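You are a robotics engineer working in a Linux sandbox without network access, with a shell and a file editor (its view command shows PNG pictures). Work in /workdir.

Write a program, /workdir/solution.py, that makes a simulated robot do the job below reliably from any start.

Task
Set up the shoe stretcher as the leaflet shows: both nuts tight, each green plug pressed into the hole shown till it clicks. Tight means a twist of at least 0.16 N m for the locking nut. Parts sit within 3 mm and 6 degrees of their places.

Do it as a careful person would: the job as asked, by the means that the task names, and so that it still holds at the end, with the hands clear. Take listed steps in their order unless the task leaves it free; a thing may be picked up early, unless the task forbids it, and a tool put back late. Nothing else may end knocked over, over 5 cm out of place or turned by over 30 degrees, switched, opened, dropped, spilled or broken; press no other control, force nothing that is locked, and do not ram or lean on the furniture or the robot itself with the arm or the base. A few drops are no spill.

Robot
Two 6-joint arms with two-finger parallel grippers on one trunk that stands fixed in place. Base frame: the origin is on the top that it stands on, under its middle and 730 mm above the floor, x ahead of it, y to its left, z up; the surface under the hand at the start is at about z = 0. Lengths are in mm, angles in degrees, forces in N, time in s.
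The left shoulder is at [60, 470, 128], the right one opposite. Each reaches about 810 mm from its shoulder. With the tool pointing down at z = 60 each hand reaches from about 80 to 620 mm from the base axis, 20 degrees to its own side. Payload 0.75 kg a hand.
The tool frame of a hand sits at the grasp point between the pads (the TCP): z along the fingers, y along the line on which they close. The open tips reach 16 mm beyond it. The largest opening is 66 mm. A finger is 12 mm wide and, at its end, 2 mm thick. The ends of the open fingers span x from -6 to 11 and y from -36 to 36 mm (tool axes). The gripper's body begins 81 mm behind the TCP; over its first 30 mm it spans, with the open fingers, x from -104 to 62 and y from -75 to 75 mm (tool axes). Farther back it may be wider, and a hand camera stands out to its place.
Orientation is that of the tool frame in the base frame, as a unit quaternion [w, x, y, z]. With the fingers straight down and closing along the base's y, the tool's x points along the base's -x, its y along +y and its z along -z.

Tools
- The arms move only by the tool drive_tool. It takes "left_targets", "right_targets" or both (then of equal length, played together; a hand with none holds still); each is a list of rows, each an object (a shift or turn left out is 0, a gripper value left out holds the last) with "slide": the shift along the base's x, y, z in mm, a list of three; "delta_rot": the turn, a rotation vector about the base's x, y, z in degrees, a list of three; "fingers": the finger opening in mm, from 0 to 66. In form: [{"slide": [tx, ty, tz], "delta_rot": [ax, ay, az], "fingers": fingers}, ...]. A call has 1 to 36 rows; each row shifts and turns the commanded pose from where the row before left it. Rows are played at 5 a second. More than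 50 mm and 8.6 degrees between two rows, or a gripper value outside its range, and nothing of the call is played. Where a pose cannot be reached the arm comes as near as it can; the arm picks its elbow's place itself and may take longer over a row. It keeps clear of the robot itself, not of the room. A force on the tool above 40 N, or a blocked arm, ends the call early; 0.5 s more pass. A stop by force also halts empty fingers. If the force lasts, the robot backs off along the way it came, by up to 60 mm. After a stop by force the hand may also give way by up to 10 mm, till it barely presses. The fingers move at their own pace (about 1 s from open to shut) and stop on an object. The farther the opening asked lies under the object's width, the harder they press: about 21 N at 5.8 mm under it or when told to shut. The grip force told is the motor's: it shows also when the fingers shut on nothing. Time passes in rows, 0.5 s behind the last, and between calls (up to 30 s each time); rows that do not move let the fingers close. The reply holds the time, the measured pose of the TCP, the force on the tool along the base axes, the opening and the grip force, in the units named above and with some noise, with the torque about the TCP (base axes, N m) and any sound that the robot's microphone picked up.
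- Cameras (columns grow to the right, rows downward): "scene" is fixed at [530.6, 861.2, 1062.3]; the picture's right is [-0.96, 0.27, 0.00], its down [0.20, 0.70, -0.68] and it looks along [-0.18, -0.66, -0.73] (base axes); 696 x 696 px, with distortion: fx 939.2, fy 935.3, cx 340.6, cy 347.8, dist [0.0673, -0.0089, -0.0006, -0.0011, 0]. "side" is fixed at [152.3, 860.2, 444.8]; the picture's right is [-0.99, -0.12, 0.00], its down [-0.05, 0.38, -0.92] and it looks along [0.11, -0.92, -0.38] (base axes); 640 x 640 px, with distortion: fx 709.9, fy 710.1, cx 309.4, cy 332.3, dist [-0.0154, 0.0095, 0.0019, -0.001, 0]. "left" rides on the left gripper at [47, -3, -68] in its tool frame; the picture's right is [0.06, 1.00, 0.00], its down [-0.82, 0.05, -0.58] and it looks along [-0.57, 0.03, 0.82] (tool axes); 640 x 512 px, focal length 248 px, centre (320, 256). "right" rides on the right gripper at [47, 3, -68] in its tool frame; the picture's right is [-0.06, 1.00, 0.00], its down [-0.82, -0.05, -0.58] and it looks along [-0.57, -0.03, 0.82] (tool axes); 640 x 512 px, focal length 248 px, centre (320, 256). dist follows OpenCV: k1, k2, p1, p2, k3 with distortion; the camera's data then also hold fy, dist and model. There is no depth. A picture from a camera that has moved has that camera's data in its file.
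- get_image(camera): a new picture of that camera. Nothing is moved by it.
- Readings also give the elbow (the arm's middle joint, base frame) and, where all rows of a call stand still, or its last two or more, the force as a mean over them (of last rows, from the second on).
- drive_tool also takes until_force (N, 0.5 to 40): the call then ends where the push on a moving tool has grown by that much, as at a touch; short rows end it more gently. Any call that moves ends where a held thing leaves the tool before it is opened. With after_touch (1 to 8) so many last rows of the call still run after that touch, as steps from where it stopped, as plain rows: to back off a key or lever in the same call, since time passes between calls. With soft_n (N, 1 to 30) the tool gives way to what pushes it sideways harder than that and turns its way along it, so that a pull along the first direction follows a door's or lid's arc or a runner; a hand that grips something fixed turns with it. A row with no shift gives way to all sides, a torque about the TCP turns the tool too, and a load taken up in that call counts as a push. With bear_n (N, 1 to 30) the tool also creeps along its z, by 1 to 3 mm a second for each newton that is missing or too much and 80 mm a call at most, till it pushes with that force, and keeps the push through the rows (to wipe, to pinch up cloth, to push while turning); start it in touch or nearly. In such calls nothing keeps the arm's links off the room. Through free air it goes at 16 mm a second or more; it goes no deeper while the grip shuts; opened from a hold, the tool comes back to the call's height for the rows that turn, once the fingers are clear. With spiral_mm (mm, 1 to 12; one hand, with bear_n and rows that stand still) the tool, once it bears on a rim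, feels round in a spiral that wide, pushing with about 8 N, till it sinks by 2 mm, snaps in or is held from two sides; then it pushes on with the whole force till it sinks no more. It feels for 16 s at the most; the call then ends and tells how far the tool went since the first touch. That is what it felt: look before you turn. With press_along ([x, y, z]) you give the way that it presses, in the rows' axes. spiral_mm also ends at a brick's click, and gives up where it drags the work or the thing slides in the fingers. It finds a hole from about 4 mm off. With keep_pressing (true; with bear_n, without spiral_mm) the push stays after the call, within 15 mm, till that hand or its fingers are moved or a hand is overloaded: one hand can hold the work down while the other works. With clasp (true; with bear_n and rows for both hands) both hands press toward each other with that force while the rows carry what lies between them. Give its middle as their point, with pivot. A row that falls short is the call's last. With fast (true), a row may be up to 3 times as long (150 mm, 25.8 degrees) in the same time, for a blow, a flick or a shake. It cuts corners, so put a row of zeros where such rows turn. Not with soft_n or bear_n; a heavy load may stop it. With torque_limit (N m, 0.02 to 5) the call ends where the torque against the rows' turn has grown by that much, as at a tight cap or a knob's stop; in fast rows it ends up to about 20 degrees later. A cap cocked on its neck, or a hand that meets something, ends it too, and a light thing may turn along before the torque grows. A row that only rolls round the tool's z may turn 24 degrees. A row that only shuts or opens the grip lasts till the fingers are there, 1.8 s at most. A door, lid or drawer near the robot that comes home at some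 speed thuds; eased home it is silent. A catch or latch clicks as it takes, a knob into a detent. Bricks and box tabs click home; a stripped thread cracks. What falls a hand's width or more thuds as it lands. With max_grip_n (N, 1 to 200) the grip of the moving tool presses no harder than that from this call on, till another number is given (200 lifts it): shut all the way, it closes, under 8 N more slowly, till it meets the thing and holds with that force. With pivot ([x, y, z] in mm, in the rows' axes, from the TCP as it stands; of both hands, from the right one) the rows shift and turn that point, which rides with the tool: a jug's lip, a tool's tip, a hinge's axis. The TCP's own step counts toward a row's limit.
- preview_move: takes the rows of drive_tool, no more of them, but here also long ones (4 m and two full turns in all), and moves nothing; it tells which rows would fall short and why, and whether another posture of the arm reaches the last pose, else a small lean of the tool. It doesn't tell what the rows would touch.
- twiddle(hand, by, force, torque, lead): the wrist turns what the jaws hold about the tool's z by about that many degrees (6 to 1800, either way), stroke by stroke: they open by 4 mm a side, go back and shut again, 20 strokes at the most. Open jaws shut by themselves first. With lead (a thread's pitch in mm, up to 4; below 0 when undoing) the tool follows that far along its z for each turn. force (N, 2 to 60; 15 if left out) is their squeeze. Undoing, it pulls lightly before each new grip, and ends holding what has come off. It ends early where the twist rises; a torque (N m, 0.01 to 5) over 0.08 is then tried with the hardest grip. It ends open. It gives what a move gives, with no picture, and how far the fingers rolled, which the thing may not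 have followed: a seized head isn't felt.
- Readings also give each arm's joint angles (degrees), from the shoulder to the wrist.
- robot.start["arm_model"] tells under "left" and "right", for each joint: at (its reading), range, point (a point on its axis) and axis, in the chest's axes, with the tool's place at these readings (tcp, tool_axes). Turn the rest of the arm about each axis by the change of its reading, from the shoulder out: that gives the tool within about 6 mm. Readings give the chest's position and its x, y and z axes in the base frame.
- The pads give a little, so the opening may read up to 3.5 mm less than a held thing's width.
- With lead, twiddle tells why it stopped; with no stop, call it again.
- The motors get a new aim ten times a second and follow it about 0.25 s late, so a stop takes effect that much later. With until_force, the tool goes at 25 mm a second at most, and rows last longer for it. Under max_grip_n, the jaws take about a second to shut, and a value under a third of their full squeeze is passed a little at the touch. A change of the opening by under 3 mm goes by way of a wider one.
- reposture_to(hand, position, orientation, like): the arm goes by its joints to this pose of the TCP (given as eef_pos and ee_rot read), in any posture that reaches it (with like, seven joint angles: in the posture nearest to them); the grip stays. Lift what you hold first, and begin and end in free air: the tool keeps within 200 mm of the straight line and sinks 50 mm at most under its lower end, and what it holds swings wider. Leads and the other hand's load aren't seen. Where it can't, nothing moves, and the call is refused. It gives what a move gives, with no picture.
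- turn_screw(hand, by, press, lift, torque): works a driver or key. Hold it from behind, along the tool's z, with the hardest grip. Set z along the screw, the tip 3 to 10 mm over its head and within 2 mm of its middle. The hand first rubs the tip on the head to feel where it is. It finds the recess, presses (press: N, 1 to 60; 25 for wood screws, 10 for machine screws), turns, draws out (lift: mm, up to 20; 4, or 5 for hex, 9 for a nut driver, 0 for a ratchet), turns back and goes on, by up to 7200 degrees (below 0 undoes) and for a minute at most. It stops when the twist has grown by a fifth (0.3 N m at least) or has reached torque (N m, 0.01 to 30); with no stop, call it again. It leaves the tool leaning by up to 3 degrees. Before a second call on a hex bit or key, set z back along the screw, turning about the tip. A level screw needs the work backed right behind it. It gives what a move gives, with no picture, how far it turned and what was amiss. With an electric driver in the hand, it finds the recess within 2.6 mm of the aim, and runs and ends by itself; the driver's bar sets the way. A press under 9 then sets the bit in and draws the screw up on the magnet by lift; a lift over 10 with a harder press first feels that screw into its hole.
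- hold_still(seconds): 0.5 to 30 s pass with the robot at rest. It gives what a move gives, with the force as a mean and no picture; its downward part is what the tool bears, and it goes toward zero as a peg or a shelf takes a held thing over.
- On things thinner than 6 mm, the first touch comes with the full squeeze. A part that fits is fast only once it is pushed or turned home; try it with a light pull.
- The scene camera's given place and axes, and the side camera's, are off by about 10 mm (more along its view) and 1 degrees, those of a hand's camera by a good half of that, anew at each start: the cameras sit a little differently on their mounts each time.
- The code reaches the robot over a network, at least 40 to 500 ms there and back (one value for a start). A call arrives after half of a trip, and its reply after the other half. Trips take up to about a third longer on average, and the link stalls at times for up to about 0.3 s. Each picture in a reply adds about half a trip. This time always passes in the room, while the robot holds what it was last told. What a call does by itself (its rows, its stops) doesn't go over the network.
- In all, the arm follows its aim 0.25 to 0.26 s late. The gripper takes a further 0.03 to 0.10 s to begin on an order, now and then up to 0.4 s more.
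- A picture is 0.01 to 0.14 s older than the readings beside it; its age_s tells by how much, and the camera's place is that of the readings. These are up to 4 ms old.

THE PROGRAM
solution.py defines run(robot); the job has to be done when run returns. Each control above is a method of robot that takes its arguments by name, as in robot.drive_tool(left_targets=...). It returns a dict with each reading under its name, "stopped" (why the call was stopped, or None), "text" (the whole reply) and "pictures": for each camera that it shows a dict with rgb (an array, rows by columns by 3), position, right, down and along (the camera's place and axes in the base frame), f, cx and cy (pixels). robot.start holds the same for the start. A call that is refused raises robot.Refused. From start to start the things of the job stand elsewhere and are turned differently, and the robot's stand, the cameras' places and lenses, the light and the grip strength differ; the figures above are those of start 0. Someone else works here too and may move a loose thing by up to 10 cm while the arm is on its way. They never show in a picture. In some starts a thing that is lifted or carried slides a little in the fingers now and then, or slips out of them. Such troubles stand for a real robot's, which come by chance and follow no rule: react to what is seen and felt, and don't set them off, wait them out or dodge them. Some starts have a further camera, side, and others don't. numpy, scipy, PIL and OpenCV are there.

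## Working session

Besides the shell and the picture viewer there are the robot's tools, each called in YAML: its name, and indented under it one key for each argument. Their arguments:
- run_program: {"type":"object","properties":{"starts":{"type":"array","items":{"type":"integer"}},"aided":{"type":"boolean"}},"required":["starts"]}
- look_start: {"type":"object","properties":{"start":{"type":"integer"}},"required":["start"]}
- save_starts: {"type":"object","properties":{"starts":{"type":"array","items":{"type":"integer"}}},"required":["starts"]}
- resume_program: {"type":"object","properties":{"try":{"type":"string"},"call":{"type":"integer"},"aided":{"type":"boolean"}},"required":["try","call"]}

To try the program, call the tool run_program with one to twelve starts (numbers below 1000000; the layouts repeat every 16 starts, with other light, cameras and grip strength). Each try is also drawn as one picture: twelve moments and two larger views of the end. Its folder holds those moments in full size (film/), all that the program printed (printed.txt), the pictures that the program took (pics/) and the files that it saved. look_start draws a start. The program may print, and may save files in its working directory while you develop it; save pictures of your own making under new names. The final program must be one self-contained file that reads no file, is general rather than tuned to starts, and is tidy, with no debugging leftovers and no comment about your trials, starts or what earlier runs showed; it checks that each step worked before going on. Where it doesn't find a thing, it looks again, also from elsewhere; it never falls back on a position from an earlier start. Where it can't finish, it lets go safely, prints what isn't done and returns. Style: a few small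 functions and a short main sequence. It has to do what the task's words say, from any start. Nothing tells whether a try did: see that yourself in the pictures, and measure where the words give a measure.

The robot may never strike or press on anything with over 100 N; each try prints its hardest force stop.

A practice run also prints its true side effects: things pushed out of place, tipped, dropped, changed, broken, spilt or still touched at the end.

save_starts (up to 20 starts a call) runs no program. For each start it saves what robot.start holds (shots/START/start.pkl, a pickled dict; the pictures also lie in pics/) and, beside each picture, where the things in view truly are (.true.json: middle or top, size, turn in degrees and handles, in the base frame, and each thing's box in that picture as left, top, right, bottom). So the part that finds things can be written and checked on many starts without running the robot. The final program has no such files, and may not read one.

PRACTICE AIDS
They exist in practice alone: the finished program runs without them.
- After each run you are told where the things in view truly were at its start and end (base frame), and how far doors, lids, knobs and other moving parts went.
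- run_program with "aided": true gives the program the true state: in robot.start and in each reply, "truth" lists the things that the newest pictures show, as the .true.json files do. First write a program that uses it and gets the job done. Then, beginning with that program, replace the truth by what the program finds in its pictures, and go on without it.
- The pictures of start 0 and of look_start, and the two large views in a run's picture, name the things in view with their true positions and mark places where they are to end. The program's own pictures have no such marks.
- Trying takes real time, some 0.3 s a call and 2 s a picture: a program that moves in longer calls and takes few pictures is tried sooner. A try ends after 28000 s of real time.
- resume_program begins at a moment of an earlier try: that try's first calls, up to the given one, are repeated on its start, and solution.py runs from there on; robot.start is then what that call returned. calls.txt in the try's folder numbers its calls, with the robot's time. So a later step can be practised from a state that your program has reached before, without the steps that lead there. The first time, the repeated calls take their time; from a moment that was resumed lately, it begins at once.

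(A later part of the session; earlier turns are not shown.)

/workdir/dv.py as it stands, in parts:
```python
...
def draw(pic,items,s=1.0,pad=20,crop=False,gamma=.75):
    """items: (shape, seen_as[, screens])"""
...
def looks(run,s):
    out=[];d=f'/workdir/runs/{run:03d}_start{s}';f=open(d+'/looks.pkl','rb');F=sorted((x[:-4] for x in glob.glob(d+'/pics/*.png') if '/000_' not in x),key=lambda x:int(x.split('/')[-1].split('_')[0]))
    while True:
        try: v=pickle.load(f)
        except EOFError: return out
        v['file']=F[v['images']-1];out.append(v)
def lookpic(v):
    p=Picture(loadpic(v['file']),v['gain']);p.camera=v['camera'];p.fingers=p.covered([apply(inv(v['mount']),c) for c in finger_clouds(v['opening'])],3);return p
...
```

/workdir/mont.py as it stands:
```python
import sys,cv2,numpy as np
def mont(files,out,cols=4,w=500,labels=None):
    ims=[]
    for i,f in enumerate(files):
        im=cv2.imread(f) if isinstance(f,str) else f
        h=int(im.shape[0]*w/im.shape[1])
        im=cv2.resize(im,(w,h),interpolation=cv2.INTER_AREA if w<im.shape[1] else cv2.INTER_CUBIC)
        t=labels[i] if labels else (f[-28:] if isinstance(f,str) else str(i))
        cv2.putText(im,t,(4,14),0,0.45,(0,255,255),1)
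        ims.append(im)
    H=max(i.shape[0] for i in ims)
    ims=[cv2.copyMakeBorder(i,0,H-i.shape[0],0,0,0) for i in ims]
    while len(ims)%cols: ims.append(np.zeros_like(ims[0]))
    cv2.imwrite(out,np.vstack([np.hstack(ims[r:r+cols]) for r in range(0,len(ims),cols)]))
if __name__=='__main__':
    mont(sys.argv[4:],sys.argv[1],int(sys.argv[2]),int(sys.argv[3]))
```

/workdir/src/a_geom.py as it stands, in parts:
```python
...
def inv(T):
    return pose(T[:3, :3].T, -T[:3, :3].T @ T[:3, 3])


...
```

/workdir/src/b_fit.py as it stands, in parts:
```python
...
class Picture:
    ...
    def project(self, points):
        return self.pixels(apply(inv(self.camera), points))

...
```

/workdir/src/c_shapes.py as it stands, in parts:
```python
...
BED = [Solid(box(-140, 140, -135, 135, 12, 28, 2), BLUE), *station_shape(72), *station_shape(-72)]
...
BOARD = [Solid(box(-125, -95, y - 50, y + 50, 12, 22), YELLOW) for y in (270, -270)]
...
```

run_program:
  starts: [53,57,60,61,68,69,70,71]
  aided: true

```text
start 53: the program ran to its end; ended at 1804 s after 1158 calls; force stops 0; side effects: none; picture: runs/024_start53/film.png
truly, at the start (base frame, mm): long pale toe block middle [380.0, 133.0, 38.0], turned -90.0 degrees; short pale toe block middle [390.0, 212.0, 38.0], turned -90.0 degrees; pale heel block middle [412.0, 300.0, 32.0], turned -90.0 degrees; long dark toe block middle [380.0, -243.0, 38.0], turned -90.0 degrees; short dark toe block middle [390.0, -322.0, 38.0], turned -90.0 degrees; dark heel block middle [412.0, -410.0, 32.0], turned -90.0 degrees; bunion plug middle [156.0, 190.0, 11.0], turned -156.0 degrees; bunion plug middle [474.0, 348.0, 27.0], turned 129.0 degrees; locking nut middle [226.0, 136.0, 20.0], turned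 -28.0 degrees; bunion plug middle [429.0, -527.0, 11.0], turned -52.0 degrees; bunion plug middle [152.0, -214.0, 11.0], turned 166.0 degrees; locking nut middle [184.0, -335.0, 12.0], turned -142.0 degrees; shoe stretcher bed middle [350.0, -55.0, 53.0], turned -90.0 degrees; cream work board middle [350.0, -55.0, 12.0], turned -90.0 degrees; shoe stretcher leaflet middle [634.0, -46.0, 133.0], turned -92.0 degrees
truly, at the end (base frame, mm): long pale toe block middle [289.0, -10.0, 66.0], turned -90.0 degrees; short pale toe block middle [300.0, 44.0, 66.0], turned -90.0 degrees; pale heel block middle [447.0, 17.0, 60.0], turned -90.0 degrees; long dark toe block middle [289.0, -99.0, 66.0], turned -89.0 degrees; short dark toe block middle [300.0, -154.0, 66.0], turned -90.0 degrees; dark heel block middle [447.0, -127.0, 60.0], turned -90.0 degrees; bunion plug middle [275.0, 42.0, 73.0], turned -110.0 degrees; bunion plug middle [316.0, -7.0, 84.0], turned -43.0 degrees; locking nut middle [445.0, 17.0, 88.0], turned 162.0 degrees; bunion plug middle [317.0, -151.0, 82.0], turned 142.0 degrees; bunion plug middle [274.0, -102.0, 76.0], turned 90.0 degrees; locking nut middle [445.0, -127.0, 88.0], turned 159.0 degrees
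The shoe stretcher is set up.

start 57: the program ran to its end; ended at 1704 s after 1239 calls; force stops 0; side effects: none; picture: runs/024_start57/film.png
truly, at the start (base frame, mm): long pale toe block middle [399.0, 194.0, 38.0], turned 94.0 degrees; short pale toe block middle [390.0, 262.0, 38.0], turned -90.0 degrees; pale heel block middle [412.0, 350.0, 32.0], turned -90.0 degrees; long dark toe block middle [380.0, -193.0, 38.0], turned -90.0 degrees; short dark toe block middle [390.0, -272.0, 38.0], turned -90.0 degrees; dark heel block middle [412.0, -360.0, 32.0], turned -90.0 degrees; bunion plug middle [164.0, 231.0, 11.0], turned 177.0 degrees; bunion plug middle [471.0, 367.0, 23.0], turned 142.0 degrees; locking nut middle [310.0, 350.0, 20.0], turned -90.0 degrees; bunion plug middle [174.0, -52.0, 11.0], turned 172.0 degrees; bunion plug middle [295.0, -505.0, 10.0], turned 28.0 degrees; locking nut middle [258.0, -382.0, 20.0], turned 17.0 degrees; shoe stretcher bed middle [350.0, -5.0, 53.0], turned -90.0 degrees; cream work board middle [350.0, -5.0, 12.0], turned -90.0 degrees; shoe stretcher leaflet middle [617.0, -25.0, 133.0], turned -90.0 degrees
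truly, at the end (base frame, mm): long pale toe block middle [291.0, 38.0, 66.0], turned -90.0 degrees; short pale toe block middle [301.0, 94.0, 66.0], turned -90.0 degrees; pale heel block middle [447.0, 66.0, 60.0], turned -90.0 degrees; long dark toe block middle [290.0, -50.0, 66.0], turned -89.0 degrees; short dark toe block middle [301.0, -105.0, 66.0], turned -90.0 degrees; dark heel block middle [448.0, -77.0, 60.0], turned -90.0 degrees; bunion plug middle [318.0, 41.0, 84.0], turned -108.0 degrees; bunion plug middle [276.0, 91.0, 73.0], turned -29.0 degrees; locking nut middle [445.0, 67.0, 88.0], turned -142.0 degrees; bunion plug middle [275.0, -53.0, 76.0], turned -172.0 degrees; bunion plug middle [318.0, -102.0, 82.0], turned -57.0 degrees; locking nut middle [445.0, -77.0, 88.0], turned -18.0 degrees
The shoe stretcher is set up.

start 60: the program ran to its end; ended at 1887 s after 1119 calls; force stops 2, the hardest at 48 N; side effects: none; picture: runs/024_start60/film.png
truly, at the start (base frame, mm): long pale toe block middle [380.0, 133.0, 38.0], turned -90.0 degrees; short pale toe block middle [390.0, 212.0, 38.0], turned -90.0 degrees; pale heel block middle [412.0, 300.0, 32.0], turned -90.0 degrees; long dark toe block middle [380.0, -243.0, 38.0], turned -90.0 degrees; short dark toe block middle [501.0, -346.0, 38.0], turned 9.0 degrees; dark heel block middle [412.0, -410.0, 32.0], turned -90.0 degrees; bunion plug middle [245.0, 113.0, 23.0], turned 14.0 degrees; bunion plug middle [164.0, 176.0, 11.0], turned 95.0 degrees; locking nut middle [177.0, 129.0, 14.0], turned 87.0 degrees; bunion plug middle [427.0, -494.0, 11.0], turned -121.0 degrees; bunion plug middle [245.0, -392.0, 23.0], turned 56.0 degrees; locking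 nut middle [341.0, -443.0, 20.0], turned -118.0 degrees; shoe stretcher bed middle [350.0, -55.0, 53.0], turned -90.0 degrees; cream work board middle [350.0, -55.0, 12.0], turned -90.0 degrees; shoe stretcher leaflet middle [625.0, -49.0, 133.0], turned -90.0 degrees
truly, at the end (base frame, mm): long pale toe block middle [291.0, -11.0, 66.0], turned -90.0 degrees; short pale toe block middle [301.0, 44.0, 66.0], turned -90.0 degrees; pale heel block middle [448.0, 16.0, 60.0], turned -90.0 degrees; long dark toe block middle [291.0, -99.0, 66.0], turned -90.0 degrees; short dark toe block middle [301.0, -154.0, 66.0], turned -90.0 degrees; dark heel block middle [447.0, -128.0, 60.0], turned -90.0 degrees; bunion plug middle [318.0, -8.0, 84.0], turned 92.0 degrees; bunion plug middle [276.0, 41.0, 73.0], turned 117.0 degrees; locking nut middle [446.0, 17.0, 88.0], turned -85.0 degrees; bunion plug middle [318.0, -152.0, 82.0], turned -180.0 degrees; bunion plug middle [276.0, -102.0, 76.0], turned -116.0 degrees; locking nut middle [446.0, -127.0, 88.0], turned 156.0 degrees
The shoe stretcher is set up.

start 61: the program ran to its end; ended at 1620 s after 1331 calls; force stops 0; side effects: none; picture: runs/024_start61/film.png
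truly, at the start (base frame, mm): long pale toe block middle [380.0, 83.0, 38.0], turned -90.0 degrees; short pale toe block middle [390.0, 162.0, 38.0], turned -90.0 degrees; pale heel block middle [412.0, 250.0, 32.0], turned -90.0 degrees; long dark toe block middle [413.0, -290.0, 38.0], turned -96.0 degrees; short dark toe block middle [390.0, -372.0, 38.0], turned -90.0 degrees; dark heel block middle [412.0, -460.0, 32.0], turned -90.0 degrees; bunion plug middle [206.0, 57.0, 23.0], turned 13.0 degrees; bunion plug middle [157.0, 145.0, 11.0], turned -14.0 degrees; locking nut middle [310.0, 250.0, 20.0], turned -90.0 degrees; bunion plug middle [287.0, -538.0, 11.0], turned -40.0 degrees; bunion plug middle [157.0, -183.0, 11.0], turned 23.0 degrees; locking nut middle [207.0, -475.0, 20.0], turned 149.0 degrees; shoe stretcher bed middle [350.0, -105.0, 53.0], turned -90.0 degrees; cream work board middle [350.0, -105.0, 12.0], turned -90.0 degrees
truly, at the end (base frame, mm): long pale toe block middle [291.0, -60.0, 66.0], turned -90.0 degrees; short pale toe block middle [301.0, -4.0, 66.0], turned -90.0 degrees; pale heel block middle [448.0, -32.0, 60.0], turned -90.0 degrees; long dark toe block middle [291.0, -148.0, 66.0], turned -90.0 degrees; short dark toe block middle [300.0, -204.0, 66.0], turned -90.0 degrees; dark heel block middle [448.0, -176.0, 60.0], turned -90.0 degrees; bunion plug middle [318.0, -57.0, 84.0], turned 151.0 degrees; bunion plug middle [276.0, -7.0, 73.0], turned 31.0 degrees; locking nut middle [446.0, -33.0, 88.0], turned 95.0 degrees; bunion plug middle [317.0, -201.0, 82.0], turned 81.0 degrees; bunion plug middle [276.0, -151.0, 76.0], turned -67.0 degrees; locking nut middle [446.0, -177.0, 88.0], turned -143.0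 degrees; shoe stretcher bed middle [351.0, -104.0, 53.0], turned -90.0 degrees; cream work board middle [350.0, -105.0, 12.0], turned -90.0 degrees
The shoe stretcher is set up.

start 68: the program crashed; ended at 1500 s after 489 calls; force stops 0; side effects: none; picture: runs/024_start68/film.png
truly, at the start (base frame, mm): long pale toe block middle [380.0, 83.0, 38.0], turned -90.0 degrees; short pale toe block middle [390.0, 162.0, 38.0], turned -90.0 degrees; pale heel block middle [412.0, 250.0, 32.0], turned -90.0 degrees; long dark toe block middle [445.0, -282.0, 38.0], turned -86.0 degrees; short dark toe block middle [141.0, -245.0, 26.0], turned -154.0 degrees; dark heel block middle [412.0, -460.0, 32.0], turned -90.0 degrees; bunion plug middle [204.0, 145.0, 23.0], turned -4.0 degrees; bunion plug middle [144.0, 15.0, 11.0], turned -150.0 degrees; locking nut middle [248.0, 88.0, 20.0], turned 142.0 degrees; bunion plug middle [329.0, -383.0, 23.0], turned -169.0 degrees; bunion plug middle [280.0, -318.0, 23.0], turned 3.0 degrees; locking nut middle [271.0, -452.0, 20.0], turned 28.0 degrees; shoe stretcher bed middle [350.0, -105.0, 53.0], turned -90.0 degrees; cream work board middle [350.0, -105.0, 12.0], turned -90.0 degrees; shoe stretcher leaflet middle [636.0, -76.0, 133.0], turned -90.0 degrees
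truly, at the end (base frame, mm): long pale toe block middle [380.0, 83.0, 38.0], turned -90.0 degrees; short pale toe block middle [390.0, 162.0, 38.0], turned -90.0 degrees; pale heel block middle [121.0, 205.0, 32.0], turned 29.0 degrees; long dark toe block middle [445.0, -282.0, 38.0], turned -86.0 degrees; short dark toe block middle [141.0, -245.0, 26.0], turned -154.0 degrees; dark heel block middle [412.0, -460.0, 32.0], turned -90.0 degrees; bunion plug middle [204.0, 145.0, 23.0], turned -4.0 degrees; bunion plug middle [144.0, 15.0, 11.0], turned -150.0 degrees; locking nut middle [248.0, 88.0, 20.0], turned 142.0 degrees; bunion plug middle [329.0, -383.0, 23.0], turned -169.0 degrees; bunion plug middle [280.0, -318.0, 23.0], turned 3.0 degrees; locking nut middle [271.0, -452.0, 20.0], turned 28.0 degrees; cream work board middle [350.0, -105.0, 12.0], turned -90.0 degrees; shoe stretcher bed middle [350.0, -105.0, 53.0], turned -90.0 degrees
Traceback (most recent call last):
  File "solution.py", line 1512, in run
    achieve(bench, goals)
    ~~~~~~~^^^^^^^^^^^^^^
  File "solution.py", line 1481, in achieve
    advance(bench, goal, goals)
    ~~~~~~~^^^^^^^^^^^^^^^^^^^^
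  File "solution.py", line 1447, in advance
    bench.inspect(thing)
    ~~~~~~~~~~~~~^^^^^^^
  File "solution.py", line 1200, in inspect
    return self.refit(thing, self.close_views(thing, 2), (4, 4, 4, 4, 4, 4), (12, 7, 4, 2.5))
                             ~~~~~~~~~~~~~~~~^^^^^^^^^^
  File "solution.py", line 1195, in close_views
    return [self.view(arm, tools[k], BED if abs(thing.middle[:2]).max() < 130 else None) for k in chosen]
            ~~~~~~~~~^^^^^^^^^^^^^^^^^^^^^^^^^^^^^^^^^^^^^^^^^^^^^^^^^^^^^^^^^^^^^^^^^^^
  File "solution.py", line 1109, in view
    self.travel(arm, tool, 66)
    ~~~~~~~~~~~^^^^^^^^^^^^^^^
  File "solution.py", line 1084, in travel
    stopped = stopped or arm.swing_to(ends[1], fingers=opening) or rises[1] > 2 and arm.line(goal)
                         ~~~~~~~~~~~~^^^^^^^^^^^^^^^^^^^^^^^^^^
  File "solution.py", line 628, in swing_to
    return self.follow(np.linspace(self.angles, self.angles_for(goal), 4)[1:], **options)
           ~~~~~~~~~~~^^^^^^^^^^^^^^^^^^^^^^^^^^^^^^^^^^^^^^^^^^^^^^^^^^^^^^^^^^^^^^^^^^^
  File "solution.py", line 614, in follow
    stopped = self.play(aims + aims[-1:] * int(length[-1] > 0.5), **options)
  File "solution.py", line 586, in play
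    reply = self.robot.drive_tool(**{self.name + "_targets": rows}, **options)
  File "solution.py", line 1561, in call
    if m.t>CAP or os.path.exists('/workdir/STOP'): raise TimeoutError('dev cap')
                                                   ^^^^^^^^^^^^^^^^^^^^^^^^^^^^^
TimeoutError: dev cap

start 69: the program ran to its end; ended at 530 s after 222 calls; force stops 0; side effects: none; picture: runs/024_start69/film.png
truly, at the start (base frame, mm): long pale toe block middle [380.0, 133.0, 38.0], turned -90.0 degrees; short pale toe block middle [390.0, 212.0, 38.0], turned -90.0 degrees; pale heel block middle [412.0, 300.0, 32.0], turned -90.0 degrees; long dark toe block middle [380.0, -243.0, 38.0], turned -90.0 degrees; short dark toe block middle [390.0, -322.0, 38.0], turned -90.0 degrees; dark heel block middle [412.0, -410.0, 32.0], turned -90.0 degrees; bunion plug middle [156.0, 190.0, 11.0], turned -156.0 degrees; bunion plug middle [474.0, 348.0, 27.0], turned 129.0 degrees; locking nut middle [226.0, 136.0, 20.0], turned -28.0 degrees; bunion plug middle [429.0, -527.0, 11.0], turned -52.0 degrees; bunion plug middle [152.0, -214.0, 11.0], turned 166.0 degrees; locking nut middle [184.0, -335.0, 12.0], turned -142.0 degrees; shoe stretcher bed middle [350.0, -55.0, 53.0], turned -90.0 degrees; cream work board middle [350.0, -55.0, 12.0], turned -90.0 degrees; shoe stretcher leaflet middle [634.0, -46.0, 133.0], turned -92.0 degrees
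truly, at the end (base frame, mm): long pale toe block middle [289.0, -10.0, 66.0], turned -90.0 degrees; short pale toe block middle [390.0, 212.0, 38.0], turned -90.0 degrees; pale heel block middle [412.0, 300.0, 32.0], turned -90.0 degrees; long dark toe block middle [380.0, -241.0, 38.0], turned -89.0 degrees; short dark toe block middle [394.0, -273.0, 31.0], turned -103.0 degrees; dark heel block middle [412.0, -410.0, 32.0], turned -90.0 degrees; bunion plug middle [156.0, 190.0, 11.0], turned -156.0 degrees; bunion plug middle [474.0, 316.0, 23.0], turned -126.0 degrees; locking nut middle [226.0, 136.0, 20.0], turned -28.0 degrees; bunion plug middle [429.0, -527.0, 11.0], turned -52.0 degrees; bunion plug middle [152.0, -214.0, 11.0], turned 166.0 degrees; locking nut middle [184.0, -335.0, 12.0], turned -142.0 degrees
Giving up: the short dark toe block cannot be fitted
Not done: short dark toe block

start 70: the program ran to its end; ended at 781 s after 478 calls; force stops 0; side effects: none; picture: runs/024_start70/film.png
truly, at the start (base frame, mm): long pale toe block middle [380.0, 183.0, 38.0], turned -90.0 degrees; short pale toe block middle [390.0, 262.0, 38.0], turned -90.0 degrees; pale heel block middle [412.0, 350.0, 32.0], turned -90.0 degrees; long dark toe block middle [380.0, -193.0, 38.0], turned -90.0 degrees; short dark toe block middle [455.0, -277.0, 38.0], turned 97.0 degrees; dark heel block middle [412.0, -360.0, 32.0], turned -90.0 degrees; bunion plug middle [178.0, 32.0, 11.0], turned 83.0 degrees; bunion plug middle [164.0, 239.0, 11.0], turned 101.0 degrees; locking nut middle [163.0, 191.0, 8.0], turned 140.0 degrees; bunion plug middle [446.0, -442.0, 11.0], turned -114.0 degrees; bunion plug middle [240.0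, -246.0, 26.0], turned 170.0 degrees; locking nut middle [488.0, -382.0, 20.0], turned -71.0 degrees; shoe stretcher bed middle [350.0, -5.0, 53.0], turned -90.0 degrees; cream work board middle [350.0, -5.0, 12.0], turned -90.0 degrees; shoe stretcher leaflet middle [633.0, -2.0, 133.0], turned -91.0 degrees
truly, at the end (base frame, mm): long pale toe block middle [291.0, 39.0, 66.0], turned -90.0 degrees; short pale toe block middle [301.0, 94.0, 66.0], turned -90.0 degrees; pale heel block middle [412.0, 350.0, 32.0], turned -90.0 degrees; long dark toe block middle [380.0, -193.0, 38.0], turned -90.0 degrees; short dark toe block middle [455.0, -277.0, 38.0], turned 97.0 degrees; dark heel block middle [412.0, -360.0, 32.0], turned -90.0 degrees; bunion plug middle [318.0, 41.0, 84.0], turned 98.0 degrees; bunion plug middle [276.0, 92.0, 73.0], turned 107.0 degrees; locking nut middle [163.0, 192.0, 8.0], turned 141.0 degrees; bunion plug middle [446.0, -442.0, 11.0], turned -114.0 degrees; bunion plug middle [240.0, -246.0, 26.0], turned 170.0 degrees; locking nut middle [488.0, -382.0, 20.0], turned -71.0 degrees
The shoe stretcher is set up.

start 71: the program ran to its end; ended at 558 s after 352 calls; force stops 0; side effects: none; picture: runs/024_start71/film.png
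truly, at the start (base frame, mm): long pale toe block middle [380.0, 133.0, 38.0], turned -90.0 degrees; short pale toe block middle [490.0, 209.0, 38.0], turned -112.0 degrees; pale heel block middle [412.0, 300.0, 32.0], turned -90.0 degrees; long dark toe block middle [380.0, -243.0, 38.0], turned -90.0 degrees; short dark toe block middle [390.0, -322.0, 38.0], turned -90.0 degrees; dark heel block middle [412.0, -410.0, 32.0], turned -90.0 degrees; bunion plug middle [152.0, 143.0, 11.0], turned -172.0 degrees; bunion plug middle [157.0, 91.0, 11.0], turned 8.0 degrees; locking nut middle [183.0, 187.0, 10.0], turned 100.0 degrees; bunion plug middle [159.0, -146.0, 11.0], turned 52.0 degrees; bunion plug middle [152.0, -230.0, 11.0], turned -59.0 degrees; locking nut middle [149.0, -345.0, 8.0], turned 155.0 degrees; shoe stretcher bed middle [350.0, -55.0, 53.0], turned -90.0 degrees; cream work board middle [350.0, -55.0, 12.0], turned -90.0 degrees; shoe stretcher leaflet middle [630.0, -55.0, 133.0], turned -90.0 degrees
truly, at the end (base frame, mm): long pale toe block middle [380.0, 133.0, 38.0], turned -90.0 degrees; short pale toe block middle [490.0, 209.0, 38.0], turned -112.0 degrees; pale heel block middle [446.0, 17.0, 60.0], turned -90.0 degrees; long dark toe block middle [380.0, -243.0, 38.0], turned -90.0 degrees; short dark toe block middle [390.0, -322.0, 38.0], turned -90.0 degrees; dark heel block middle [447.0, -127.0, 60.0], turned -90.0 degrees; bunion plug middle [152.0, 143.0, 11.0], turned -172.0 degrees; bunion plug middle [157.0, 91.0, 11.0], turned 8.0 degrees; locking nut middle [183.0, 187.0, 10.0], turned 100.0 degrees; bunion plug middle [159.0, -146.0, 11.0], turned 52.0 degrees; bunion plug middle [152.0, -230.0, 11.0],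 turned -59.0 degrees; locking nut middle [445.0, -127.0, 88.0], turned -25.0 degrees
The shoe stretcher is set up.
```

```bash
cd /workdir; for s in 53 57 60 61 70 71; do echo "== $s"; grep -h "TROUBLE\|TIGHT\|BED ALONE\|relocate\|stopped\|INJECT\|survey [1-9]" runs/024_start$s/log.txt | cut -c1-200; done; echo; grep -n "stopped in" -B14 -A6 runs/024_start60/log.txt | cut -c1-200 | head -70
```

```text
== 53
      TIGHT ROUTE -35 [0 0] [-25. 525. 260.] [ 80. 120. 185.]
      TIGHT ROUTE -35 [0 0] [ 82.  73. 104.] [-25. 525. 260.]
      TIGHT ROUTE -34 [0. 1.] [-25. 524. 260.] [-200.  -80.   89.]
      TIGHT ROUTE -35 [7. 0.] [-268.  -75.   82.] [-25. 525. 260.]
      TIGHT ROUTE -35 [0. 6.] [-25. 525. 260.] [-64. 191.  82.]
      TIGHT ROUTE -35 [0 0] [-37.  99. 113.] [-25. 525. 260.]
      TIGHT ROUTE 2 [60. 73.] [  88. -541.   69.] [ 116. -481.   53.]
      TIGHT ROUTE -20 [49. 38.] [  89. -474.   42.] [  -0. -367.   54.]
      TIGHT ROUTE -17 [35.  8.] [  -3. -402.   54.] [  28. -407.   80.]
      TIGHT ROUTE -37 [  0. 156.] [-23. 527. 261.] [168. 441.  91.]
  TROUBLE the plug is not where it was
      TIGHT ROUTE -35 [0 0] [132. 345. 127.] [-25. 525. 260.]
      TIGHT ROUTE -34 [0 0] [-25. 524. 261.] [ 70. 403. 260.]
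      TIGHT ROUTE -23 [11. 26.] [113. 300.  78.] [125. 408.  64.]
      TIGHT ROUTE -6 [40. 38.] [124. 374.  52.] [ -0. 329.  51.]
      TIGHT ROUTE -35 [0 0] [-39.  48. 132.] [-25. 525. 260.]
      TIGHT ROUTE -33 [0 0] [-23. 523. 262.] [-64.  98. 148.]
      TIGHT ROUTE -35 [0 0] [-102.  148.  135.] [-25. 525. 260.]
== 57
  TROUBLE out of reach
      TIGHT ROUTE -554 [149. 208.] [-182.   92.  105.] [-213. -174.   45.]
      TIGHT ROUTE -491 [201. 102.] [-246. -179.   46.] [-89. -35. 145.]
  TROUBLE the plug does not go in
== 60
      TIGHT ROUTE -578 [0 0] [-19. 556. 260.] [ 80. 120. 200.]
  TROUBLE the pale heel block is not where it was
      TIGHT ROUTE -65 [0 0] [79. 70. 99.] [-20. 555. 260.]
      TIGHT ROUTE -628 [  0. 192.] [-19. 555. 259.] [-213.  185.   56.]
      TIGHT ROUTE -65 [0 0] [-39. 100. 111.] [-20. 555. 260.]
   [753 drive_tool t1286] stopped in row 1 (right hand): the force on the tool passed its limit at 48 N (the readings are from after the stop); the commanded pose is now the measured one
  TROUBLE the grip missed the plug
   [782 drive_tool t1358] stopped in row 1 (right hand): the force on the tool passed its limit at 44 N (the readings are from after the stop); the commanded pose is now the measured one
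      TIGHT ROUTE 4 [17. 19.] [-162.    6.   72.] [-209.  -37.   70.]
      TIGHT ROUTE -65 [ 0. 15.] [-22. 554. 260.] [-131.  211.   73.]
      TIGHT ROUTE -65 [0 0] [-36.  45. 138.] [-20. 555. 260.]
      TIGHT ROUTE -65 [0 0] [-20. 555. 260.] [-63.  98. 149.]
      TIGHT ROUTE -65 [0 0] [-103.  148.  134.] [-20. 555. 260.]
== 61
      TIGHT ROUTE -602 [0 0] [-25. 575. 261.] [ 60. 350. 245.]
      TIGHT ROUTE -603 [0 0] [66. 70. 92.] [-25. 575. 260.]
      TIGHT ROUTE -600 [0. 9.] [-25. 574. 262.] [ 16. 376.  79.]
      TIGHT ROUTE -603 [0 0] [ 76.  80. 138.] [-25. 575. 260.]
      TIGHT ROUTE -599 [0 0] [-24. 574. 262.] [ 22. 188.  89.]
      TIGHT ROUTE -603 [0 0] [-43. 100. 111.] [-25. 575. 260.]
      relocate 0.49 174
      BED ALONE
      TIGHT ROUTE -599 [ 0. 20.] [-24. 574. 261.] [-197.  255.   70.]
      TIGHT ROUTE -603 [0 0] [-77.  95. 123.] [-25. 575. 260.]
  TROUBLE the plug does not go in
      TIGHT ROUTE -599 [0 0] [-23. 574. 262.] [-22. 112. 148.]
      TIGHT ROUTE -603 [5. 0.] [-165.   -6.   85.] [-25. 575. 260.]
      TIGHT ROUTE -602 [0 0] [-25. 575. 261.] [-62.  97. 149.]
      TIGHT ROUTE -603 [0 0] [-63.  95. 150.] [-25. 575. 260.]
== 70
  TROUBLE the long pale toe block is not where it was
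INJECT plug over 0
  TROUBLE injected drop
      TIGHT ROUTE 5 [0 0] [-77.  97. 153.] [-30. 485. 260.]
      TIGHT ROUTE 5 [0 0] [-52.  96. 261.] [-30. 485. 260.]
      TIGHT ROUTE 4 [ 0. 37.] [-28. 487. 260.] [-182.  199.   53.]
  TROUBLE the plug is not where it was
      TIGHT ROUTE 5 [11.  0.] [-172.  228.   79.] [-30. 485. 260.]
      TIGHT ROUTE 4 [0 0] [-30. 486. 260.] [-170.  162.  260.]
      TIGHT ROUTE 5 [0 0] [-128.  162.  258.] [-30. 485. 260.]
      TIGHT ROUTE 5 [ 0. 33.] [-28. 485. 260.] [-182.  199.   53.]
INJECT plug  over 14
  TROUBLE injected drop
      TIGHT ROUTE 5 [0 0] [-56.  93. 153.] [-30. 485. 260.]
      TIGHT ROUTE 5 [0 0] [-38.  94. 261.] [-30. 485. 260.]
      TIGHT ROUTE 5 [0 0] [-75.  94. 130.] [-30. 485. 260.]
      TIGHT ROUTE 4 [ 0. 19.] [-30. 486. 260.] [-177.   38.   71.]
      TIGHT ROUTE 5 [0 0] [-104.  151.  176.] [-30. 485. 260.]
== 71
      TIGHT ROUTE -61 [0 0] [-19. 550. 261.] [ 80. 120. 200.]
      TIGHT ROUTE -60 [0 0] [ 84.  73. 103.] [-20. 550. 260.]
INJECT dark heel block bed 0
  TROUBLE injected drop
INJECT locking nut bed 0
  TROUBLE injected drop

427-      look#105 right sup 0.83 n 136 [-0.2 -0.  -0.1 -0.   0.  -0. ] moving 0.34
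428-    #105 short dark toe block sup 0.94 at [ 10.3 -80.5  41.1] t0 d [ 0.1  0.3  0.2  0.1 -0.   0.1] | true [ 0.7  0.7 -0.8] t0 y-90
429-    #105 plug sup 1.05 at [-32.9 -96.9  75.3] t1 d [-0.2  0.  -1.2] | true [ 0.8  1.1 -4.2] t1
430-    plug at [-0.2 -0.2  2. ]
431-GOAL plug t1237
432-CHECK call 732 cpu 69
433-      look#106 right sup 0.96 n 256 [ 0.1 -0.5 -0.1 -0.2  0.1  0.2] moving 0.42
434-      look#108 right sup 1.03 n 317 [ 0.1  0.4 -0.1 -0.   0.1 -0.1] moving 0.43
435-      sunk 1.05 1.04 [0.2 0.8 0.9]
436-    #108 plug sup 1.05 at [-105.1 -338.    11.7] t0 d [-0.2 -0.9 -1.8] | true [0.1 1.  0.4] t0
437-  move t1264 plug right [ 2.1  0.8  1.3 -0.   0. ] [-105. -338.   26.] -> [-75. -46.  67.] tilt 0
438-    #109 plug sup 1.02 at [-105.2 -337.    12.5] t1 d [-0.1  1.1  0.8] | true [ 0.2 -0.1 -0.4] t0
439-    #110 plug sup 1.03 at [-105.1 -337.4   13.1] t1 d [-0.1 -0.2  0.6] | true [ 0.3  0.2 -1. ] t0
440-    at [-0.2 -0.3  1.2  0.1  0.   0.4]
441:   [753 drive_tool t1286] stopped in row 1 (right hand): the force on the tool passed its limit at 48 N (the readings are from after the stop); the commanded pose is now the measured one
442-    shut [-3.4  4.1  1.2  0.5  0.4  1. ] open 23.8 grip 0.0 F [-1.7  0.4  0.8]
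443-  TROUBLE the grip missed the plug
444-    #112 long dark toe block sup 0.97 at [ 10.3 -62.5  40. ] t0 d [ 0.6  0.  -0.6  0.3  0.   0.1] | true [ 0.7 -0.3 -0.1] t0 y-90
445-CHECK call 762 cpu 74
446-      look#113 right sup 1.02 n 314 [ 0.4 -0.1 -0.2 -0.1  0.  -0. ] moving 0.32
447-      look#115 right sup 0.95 n 255 [ 0.4 -0.1 -0.  -0.1  0.   0.1] moving 0.60
448-      sunk 1.04 0.98 [ 0.   0.3 -0. ]
449-    #115 plug sup 1.04 at [-103.1 -336.5   13.5] t46 d [-6.4  6.  -3.8] | true [-0.3  0.3 -0.2] t45
450-  move t1336 plug right [26.8  4.8  1.2 82.5  1. ] [-112. -331.   24.] -> [-192. -174.   10.] tilt 46
451-    #116 plug sup 0.96 at [-103.7 -337.1   13.4] t47 d [ 0.1  0.5 -0.3] | true [-0.2  0.1  0.1] t45
452-    #117 plug sup 0.97 at [-103.8 -337.4   13.7] t47 d [ 0.1 -0.   0.3] | true [-0.2  0.2 -0.2] t45
453:   [782 drive_tool t1358] stopped in row 1 (right hand): the force on the tool passed its limit at 44 N (the readings are from after the stop); the commanded pose is now the measured one
454-    at [-0.4 -0.6  5.8  1.3  0.2 -0.1]
455-    shut [-0.5 -0.4  6.1  1.3  0.3 -0.1] open 18.3 grip 33.3 F [0.5 0.9 0. ]
456-    #118 held sup 0.96 d [-0.1  0.1  0.1 -0.  -0.  -0.2] off [-0.  -0.2 21.6 -0.1  0.   0.5] | true [-0.4  1.2  1.5] t88
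457-    #119 held sup 0.96 d [-0.   0.1  0.1 -0.1  0.2 -0.3] off [ 0.3 -0.2  8.7  0.   0.1  0.5] | true [0.3 1.3 1.4] t89
458-      lower [ 0.4 -0.2  8.8  0.   0.1  0.5] F 3.0
459-      lower [ 0.1 -0.7  7.4 -0.2  0.1  0.4] F 2.6
```

```bash
cd /workdir && grep -v "lower\|CHECK" runs/024_start68/log.txt | cut -c1-230 | sed -n 3,70p; echo ======; grep -v "lower\|CHECK" runs/024_start69/log.txt | cut -c1-230 | sed -n 3,75p
```

```text
      look#3 left sup 0.85 n 354 [-1.5 -0.2 -0.2  0.1 -0.1  0.1] moving 0.32
      look#6 right sup 0.87 n 348 [-0.4  0.2 -0.   0.1 -0.3 -0. ] moving 0.38
      TIGHT ROUTE -578 [0 0] [-19. 560. 261.] [ 60. 350. 245.]
  survey 0 [('dark heel block', 62.0, -355.0, 31.0, 0, 0.92), ('short dark toe block', -210.0, -140.0, 26.0, 0, 1.01), ('long dark toe block', 94.0, -177.0, 38.0, 0, 1.03), ('pale heel block', 62.0, 356.0, 31.0, 0, 0.85), ('short 
  move t89 pale heel block left [ 7.7  1.7  5.9 30.   0. ] [ 62. 356.  31.] -> [95. 72. 40.] tilt 0
    #16 pale heel block sup 0.77 at [ 60.3 355.1  12.4] t0 d [-0.2 -0.5  1.1 -0.5 -0.2  0. ] | true [-0.  -0.2 -0.4] t0 y-90
    #17 pale heel block sup 0.73 at [ 60.9 354.6  12.2] t2 d [ 0.6 -0.4 -0.1 -0.8 -1.   0.2] | true [-0.3 -0.  -0.3] t0 y-90
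    at [ 0.5 -0.4 -1.7 -0.4  0.2 -0.1]
    shut [ 0.5  0.1 -2.2 -0.4  0.2  0.1] open 51.0 grip 32.8 F [-1.3 -0.3  3.5]
INJECT pale heel block list 60
  TROUBLE injected drop
  survey 0 [('pale heel block', 94.0, 351.0, 36.0, 84, 0.72)]
    #21 pale heel block sup 0.86 at [ 74.8 365.2  40.5] t98 d [-3.2  2.5  6.5  7.3 11.2 -0.9] | true [0.5 0.1 0.2] t98 y125
  move t179 pale heel block left [ 27.8   4.1   2.5 130.    2. ] [ 91. 353.  38.] -> [-240.  333.   31.] tilt 98
    #22 pale heel block sup 0.00 at [ 75.2 364.1  39.7] t98 d [ 0.4 -1.1 -0.7 -0.5  1.2 -0.2] | true [0.2 1.2 1.1] t98 y125
  TROUBLE the pale heel block is not where it was
  survey 0 [('pale heel block', 91.0, 353.0, 35.0, 98, 0.86)]
    #26 pale heel block sup 0.82 at [ 75.3 364.4  40.6] t98 d [-0.  -0.7  3.1 -1.4 -0.1  0.2] | true [-0.   0.8 -0.1] t98 y125
  move t220 pale heel block left [  27.9    3.3    3.5 -104.6    2. ] [ 91. 352.  38.] -> [-240.  333.   31.] tilt 98
      look#27 left sup 1.03 n 176 [ 0.6  1.3  0.4 -0.1 -0.   0.1] moving 0.43
    #27 pale heel block sup 0.84 at [ 75.8 365.2  39.2] t97 d [ 0.5  0.8 -1.4 -0.2 -0.7 -0.2] | true [-0.5  0.1  1. ] t98 y125
    #28 pale heel block sup 0.79 at [ 76.  365.5  39.6] t97 d [ 0.2  0.3  0.4  1.  -0.5 -0.5] | true [-0.6 -0.1  0.7] t98 y125
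    at [-0.1  0.3  0.3  0.  -0.1 -0.2]
    shut [ 0.1  0.3  0.   0.1 -0.2 -0.1] open 39.2 grip 33.1 F [ 9.6 -3.2 -0.2]
    #29 held sup 0.66 d [ 0.8 -0.1  0.7  0.6  1.2 -0.5] off [-0.  -0.3 18.9 -1.   1.  -0.2] | true [-2.   0.3 -0.4] t90 y31
    #30 held sup 0.00 d [ 0.8 -0.1  0.6  0.5  0.7 -0.3] off [ 0.4  0.4  7.8 -0.7  0.1  0. ] | true [-1.4 -0.4 -0.3] t89 y31
    peck (0, 0) gap 0.9 open 39.2 grip 32.5 F [-1.5 -3.3  1.8]
    #31 pale heel block sup 0.41 at [-236.3  330.    32.2] t93 d [ 3.7 -3.3  1.7  2.9  1.2  0.6] | true [-2.9 -2.8 -0.9] t99 y29
  TROUBLE the pale heel block is not where it was
  survey 0 []
      TIGHT ROUTE -578 [0 0] [ 21. 436. 259.] [-20. 560. 260.]
  survey 1 []
      look#43 right sup 0.92 n 371 [ 1.4  0.1  0.4 -0.1 -0.1 -0.1] moving 0.63
      look#45 right sup 0.93 n 383 [ 0.3 -0.2  0.1  0.  -0.   0. ] moving 0.36
      look#46 right sup 0.93 n 378 [ 0.2 -0.6  0.9  0.1 -0.1 -0. ] moving 0.46
      look#47 right sup 0.91 n 399 [ 0.4  0.5  0.1  0.1 -0.1  0.1] moving 0.31
      TIGHT ROUTE -576 [0 0] [-19. 561. 262.] [-200.  235.  260.]
  survey 2 [('pale heel block', -229.0, 310.0, 33.0, 98, 0.83)]
    #51 pale heel block sup 0.74 at [-238.4  328.4   34. ] t99 d [ 0.   0.5 -0.4 -0.3  0.2 -0.4] | true [-0.2 -0.8 -0.7] t99 y29
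  move t444 pale heel block left [ 15.3   2.5   4.3 -55.    0. ] [-229.  311.   33.] -> [-228.  195.   -0.] tilt 99
    #52 pale heel block sup 0.73 at [-238.9  327.4   33.9] t99 d [-0.5 -1.1 -0.  -0.1  1.6  1.6] | true [-0.1 -0.  -0.4] t99 y29
    #53 pale heel block sup 0.65 at [-239.   327.2   33.4] t99 d [-0.1 -0.2 -0.6 -0.5 -0.3 -0.8] | true [ 0.3  0.3 -0.1] t99 y29
  TROUBLE the pale heel block is not where it was
  survey 0 []
      TIGHT ROUTE -578 [0 0] [ 19. 463. 260.] [-20. 560. 260.]
  survey 1 []
      look#65 right sup 0.95 n 337 [ 0.4 -0.2  0.7 -0.1 -0.1  0. ] moving 0.58
      look#66 right sup 0.96 n 280 [-0.2 -0.3 -0.2 -0.1  0.1  0. ] moving 0.44
      look#67 right sup 0.90 n 406 [ 0.1  0.2  0.2 -0.  -0.1 -0. ] moving 0.34
      look#68 right sup 0.94 n 359 [ 0.3 -0.7  1.1  0.1 -0.2 -0. ] moving 0.51
      look#69 right sup 0.92 n 451 [ 0.3  0.   0.1  0.  -0.1  0. ] moving 0.35
      TIGHT ROUTE -577 [0 0] [-19. 561. 261.] [-181.  225.  260.]
      look#71 left sup 0.84 n 374 [-0.2  0.9  0.5 -0.1 -0.1  0. ] moving 0.32
  survey 2 [('pale heel block', -230.0, 310.0, 31.0, 98, 0.81)]
    #74 pale heel block sup 0.74 at [-238.4  327.8   33. ] t99 d [ 1.1 -0.2  0.5  0.3  0.1  0.6] | true [-0.5 -0.4  0.4] t99 y29
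  move t634 pale heel block right [15.7  3.9  3.3 45.   0. ] [-229.  310.   32.] -> [  82. -265.   12.] tilt 99
      TIGHT ROUTE -578 [0 0] [-295.  312.   97.] [-20. 560. 260.]
      look#75 right sup 0.98 n 65 [ 1.2  0.6 -1.9 -0.2  0.   0.1] moving 0.57
    #75 pale heel block sup 0.00 at [-238.5  327.9   33. ] t100 d [-0.1  0.1 -0.   0.3  0.7  0.1] | true [-0.4 -0.5  0.6] t99 y29
  TROUBLE the pale heel block is not where it was
      TIGHT ROUTE -578 [0 0] [-21. 560. 260.] [-170.  310.  260.]
  survey 0 []
      TIGHT ROUTE -578 [0 0] [-109.  367.  261.] [-20. 560. 260.]
  survey 1 []
      look#87 right sup 0.94 n 354 [ 1.  -1.   0.9 -0.1 -0.  -0.1] moving 0.48
      look#90 right sup 0.92 n 418 [-0.2 -0.8  1.1  0.1 -0.1  0. ] moving 0.45
      TIGHT ROUTE 4 [0 0] [ 163. -448.  260.] [ -51. -496.  260.]
      look#92 right sup 0.91 n 411 [ 0.2  0.3 -0.6  0.  -0.  -0. ] moving 0.33
======
      look#3 left sup 0.86 n 364 [-1.3 -1.1 -0.6  0.  -0.1  0. ] moving 0.40
      look#6 right sup 0.77 n 490 [-0.3 -0.7  0.6  0.1 -0.3 -0.1] moving 0.32
      TIGHT ROUTE -36 [0 0] [-25. 526. 261.] [ 80. 120. 185.]
  survey 0 [('dark heel block', 62.0, -355.0, 31.0, 1, 0.88), ('short dark toe block', 40.0, -268.0, 37.0, 0, 1.01), ('long dark toe block', 29.0, -188.0, 38.0, 0, 1.04), ('long pale toe block', 29.0, 189.0, 38.0, 0, 0.98), ('pale
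  move t106 long pale toe block left [ 0.2  0.   0.2 -5.   0. ] [ 29. 189.  38.] -> [10. 63. 40.] tilt 1
      look#17 left sup 0.76 n 352 [ 0.6  3.3  1.8  0.1 -0.   0.4] moving 0.16
    #17 long pale toe block sup 1.00 at [ 98.7 208.3  13.3] t1 d [-0.5  1.4  2.3 -0.4 -0.8  0.3] | true [ 1.4 -1.7 -1.1] t0 y-90
    #18 long pale toe block sup 0.96 at [ 99.3 208.2  12.8] t1 d [ 0.6 -0.1 -0.6  0.2  0.  -0.1] | true [ 0.9 -1.7 -0.4] t0 y-90
    at [ 0.5  0.9 -2.7  0.2  0.1  0.1]
    shut [ 0.8  0.7 -2.8  0.2 -0.   0.4] open 36.7 grip 33.3 F [-1.2  1.2  3. ]
INJECT long pale toe block list 60
  TROUBLE injected drop
  survey 0 [('long pale toe block', 33.0, 173.0, 38.0, 0, 0.94)]
  move t159 long pale toe block left [ 0.4  0.2  0.2 -0.   0. ] [ 33. 173.  38.] -> [10. 63. 40.] tilt 1
      look#21 left sup 0.76 n 290 [ 0.5  2.6  1.  -0.4 -0.3  0.4] moving 0.30
    #21 long pale toe block sup 1.03 at [101.2 196.2  12.5] t1 d [-0.5  2.1  1.4  0.2 -0.2  0.6] | true [-0.2 -1.2 -0.6] t0 y-87
      look#22 left sup 0.77 n 478 [ 0.5  0.1 -0.7 -0.1  0.   0.1] moving 0.38
    #22 long pale toe block sup 1.00 at [101.4 196.7  12.7] t0 d [ 0.2  0.4  0.2  0.4 -0.1  0.1] | true [-0.3 -1.4 -0.5] t0 y-87
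    at [-0.6 -0.1 -1.2  0.3  0.1  0.2]
    shut [-0.7  1.4 -1.8  0.6  0.2  0. ] open 36.3 grip 32.8 F [-1.1  0.2  4.6]
      look#23 left sup 0.74 n 237 [-0.8 -1.6 -1.   0.4  0.1 -0.2] moving 0.47
    #23 held sup 1.02 d [-0.2  0.8  0.  -0.4 -0.1  0.5] off [-0.8 -1.1 27.5  0.1  0.2 -0.7] | true [-0.   0.2 -0.5] t0 y-91
      look#24 left sup 0.67 n 231 [-0.  -0.6 -0.3  0.1  0.  -0. ] moving 0.47
    #24 held sup 1.01 d [-0.   0.1  0.1 -0.1 -0.   0. ] off [ 0.4  0.3 13.5  0.1 -0.2 -0.2] | true [-0.3  0.5 -0.1] t1 y-90
    peck (0, 0) gap 3.0 open 36.3 grip 33.5 F [-0.2 -3.2  3.4]
    down [-0.2 -0.4  0.8  0.3 -0.4 -0.3] open 36.3 grip 32.8 F [  4.9 -13.7   4.8]
    #25 long pale toe block sup 1.03 at [ 9.3 63.3 39.9] t1 d [-0.7  0.3 -0.1 -0.5  0.4  0. ] | true [-0.5 -0.5 -0.4] t0 y-90
GOAL long pale toe block t216
  move t216 short dark toe block right [ 0.  0.  0. -0.  0.] [  40. -268.   37.] -> [ 10. -81.  40.] tilt 0
      TIGHT ROUTE -35 [0 0] [-53.  49. 108.] [-25. 525. 260.]
      look#26 right sup 0.96 n 100 [ 1.6 -2.7 -0.1 -0.  -0.2 -0.1] moving 0.22
    #26 short dark toe block sup 1.04 at [ 100.9 -248.4   11.2] t1 d [ 1.1  0.3 -0.5  1.   0.4  0.4] | true [-1.   1.1  1.1] t0 y-90
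    #27 short dark toe block sup 1.03 at [ 100.5 -248.4   11.8] t1 d [-0.4  0.   0.5 -0.1  0.1 -0.1] | true [-0.7  0.9  0.4] t0 y-90
    at [ 0.5  0.1 -0.3 -0.  -0.1  0.1]
    shut [-0.5 -0.2 -0.7 -0.   0.   0.1] open 36.0 grip 32.8 F [5.3 2.6 2.9]
INJECT short dark toe block list -60
  TROUBLE injected drop
  survey 0 [('short dark toe block', 38.0, -231.0, 33.0, 94, 0.72)]
      look#30 right sup 0.78 n 286 [ 0.   0.3 -0.2  0.   0.   0. ] moving 0.33
    #31 short dark toe block sup 0.52 at [  92.7 -208.1   55.1] t96 d [-1.4 -3.5 -6.3  2.   2.8 -3.3] | true [ 9.8 10.9  2.8] t90 y-103
  TROUBLE the short dark toe block is not where it was
      look#33 right sup 0.88 n 310 [ 0.5  0.7 -0.6 -0.  -0.1  0. ] moving 0.31
  survey 0 [('short dark toe block', 44.0, -220.0, 29.0, 89, 0.87)]
    #35 short dark toe block sup 0.83 at [  98.9 -254.8   11.4] t90 d [ 0.3  0.8  1.6 -0.2 -0.5  0.2] | true [-0.2  0.1  0.5] t90 y-103
    #37 short dark toe block sup 0.83 at [  98.9 -255.    11.5] t90 d [ 0.  -0.2  0.  -0.  -0.1 -0. ] | true [-0.2  0.2  0.6] t90 y-103
  TROUBLE the short dark toe block cannot be gripped
    #39 short dark toe block sup 0.95 at [  98.8 -255.9   11.4] t90 d [-0.1 -0.9 -0.   0.1  0.1 -0.2] | true [-0.3  0.9  0.6] t90 y-103
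    #41 short dark toe block sup 0.95 at [  98.8 -256.    11.4] t90 d [ 0.  -0.1 -0.  -0.  -0.  -0.1] | true [-0.4  1.   0.6] t90 y-103
  TROUBLE the short dark toe block cannot be gripped
      look#42 right sup 0.74 n 334 [-0.2  1.   0.9 -0.  -0.2  0.1] moving 0.34
    #43 short dark toe block sup 0.87 at [  98.7 -255.1   11.7] t90 d [-0.2  0.9  0.3  0.   0.2  0.4] | true [0.  0.5 0.1] t90 y-103
      look#45 right sup 0.74 n 333 [-0.1  0.6  0.5 -0.   0.   0.3] moving 0.30
    #45 short dark toe block sup 0.87 at [  98.7 -255.1   11.7] t90 d [ 0.  0. -0. -0. -0.  0.] | true [0.  0.5 0.2] t90 y-103
  TROUBLE the short dark toe block cannot be gripped
    #47 short dark toe block sup 0.82 at [  98.6 -255.7   11.6] t90 d [-0.1 -0.6 -0.1 -0.2  0.  -0.2] | true [-0.   0.9  0.4] t90 y-103
      look#49 right sup 0.76 n 312 [ 0.1 -0.1  1.   0.1 -0.1  0.2] moving 0.31
    #49 short dark toe block sup 0.83 at [  98.6 -255.9   11.7] t90 d [-0.1 -0.2  0.1 -0.1 -0.1 -0.1] | true [0.  0.9 0.5] t90 y-103
  TROUBLE the short dark toe block cannot be gripped
      look#50 right sup 0.80 n 302 [ 0.  -0.7 -0.9  0.   0.1 -0.1] moving 0.37
    #51 short dark toe block sup 0.95 at [  98.8 -255.9   11.4] t89 d [ 0.3 -0.  -0.3  0.5 -0.  -0.1] | true [-0.3  1.   0.6] t90 y-103
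    #53 short dark toe block sup 0.96 at [  98.8 -256.    11.4] t89 d [-0.1 -0.1  0.   0.   0.  -0.1] | true [-0.2  1.   0.5] t90 y-103
  TROUBLE the short dark toe block cannot be gripped
    #55 short dark toe block sup 0.83 at [  98.4 -255.5   11.6] t90 d [-0.3  0.5  0.2 -0.1 -0.   0.2] | true [0.2 0.6 0.4] t90 y-103
    #57 short dark toe block sup 0.84 at [  98.4 -255.4   11.7] t89 d [-0.   0.1  0.   0.1  0.1  0.1] | true [0.2 0.7 0.1] t90 y-103
  TROUBLE the short dark toe block cannot be gripped
    #59 short dark toe block sup 0.94 at [  98.6 -256.1   11.6] t90 d [ 0.1 -0.7 -0.1 -0.1  0.  -0.4] | true [-0.2  0.9  0.3] t90 y-103
    #61 short dark toe block sup 0.94 at [  98.5 -256.    11.6] t90 d [-0.1  0.   0.  -0.  -0.   0. ] | true [-0.1  1.   0.3] t90 y-103
  TROUBLE the short dark toe block cannot be gripped
    #63 short dark toe block sup 0.81 at [  98.3 -254.8   11.9] t89 d [-0.2  1.3  0.3  0.2  0.3  0.6] | true [ 0.4  0.3 -0.5] t90 y-103
    #65 short dark toe block sup 0.83 at [  98.3 -254.9   12. ] t89 d [ 0.  -0.1  0.1 -0.  -0.1 -0. ] | true [ 0.4  0.4 -0.5] t90 y-103
  TROUBLE the short dark toe block cannot be gripped
    #67 short dark toe block sup 0.88 at [  98.7 -255.2   11.7] t90 d [ 0.4 -0.3 -0.3 -0.2 -0.3 -0.1] | true [0.  0.6 0.1] t90 y-103
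    #69 short dark toe block sup 0.87 at [  98.7 -255.2   11.7] t89 d [ 0.  -0.  -0.  -0.  -0.1  0. ] | true [0.  0.6 0.3] t90 y-103
```

```bash
cd /workdir && cat > t55.py <<'E'
from dv import *
ims=[]
L={v['n']:v for v in looks(24,60)}
for n in (108,109,110,115,116,117):
    v=L[n];p=lookpic(v);ims.append(draw(p,[(BED+BOARD,inv(p.camera))],500,crop=p.project([(-105+a,-335+b,15) for a in (-45,45) for b in (-45,45)])))
    print(n,v['tool'][:3,3].round(1),v['tool'][:3,1].round(2),v['tool'][:3,2].round(2),v['opening'])
cv2.imwrite('/tmp/m.png',np.vstack([np.hstack(ims[:3]),np.hstack(ims[3:])]))
E
python3 t55.py; grep -n "call 75[0-9]\|^75[0-4]\|^78[0-3]" runs/024_start60/calls.txt | cut -c1-250
```

```text
108 [ -95.3 -278.    84.9] [ 0.99 -0.17 -0.  ] [-0. -0. -1.] 65.9
109 [-101.6 -336.2   80.3] [-0.7   0.71 -0.  ] [-0.   -0.01 -1.  ] 35.2
110 [-102.  -333.8   53.6] [-0.71  0.71 -0.01] [ 0.   -0.01 -1.  ] 35.2
115 [ -58.6 -373.8   85.5] [-0.63 -0.77  0.  ] [ 0. -0. -1.] 65.5
116 [ -77.9 -352.6   67.4] [0.53 0.85 0.01] [-0.5   0.32 -0.8 ] 26.7
117 [ -95.7 -343.8   42.9] [ 0.62  0.78 -0.01] [-0.47  0.35 -0.81] 26.7
750:750 1282.1 s drive_tool
751:751 1283.3 s drive_tool
752:752 1284.4 s drive_tool
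753:753 1285.6 s drive_tool
754:754 1286.7 s reposture_to
780:780 1356.0 s drive_tool
781:781 1357.1 s drive_tool
782:782 1358.5 s drive_tool
783:783 1359.6 s reposture_to
```

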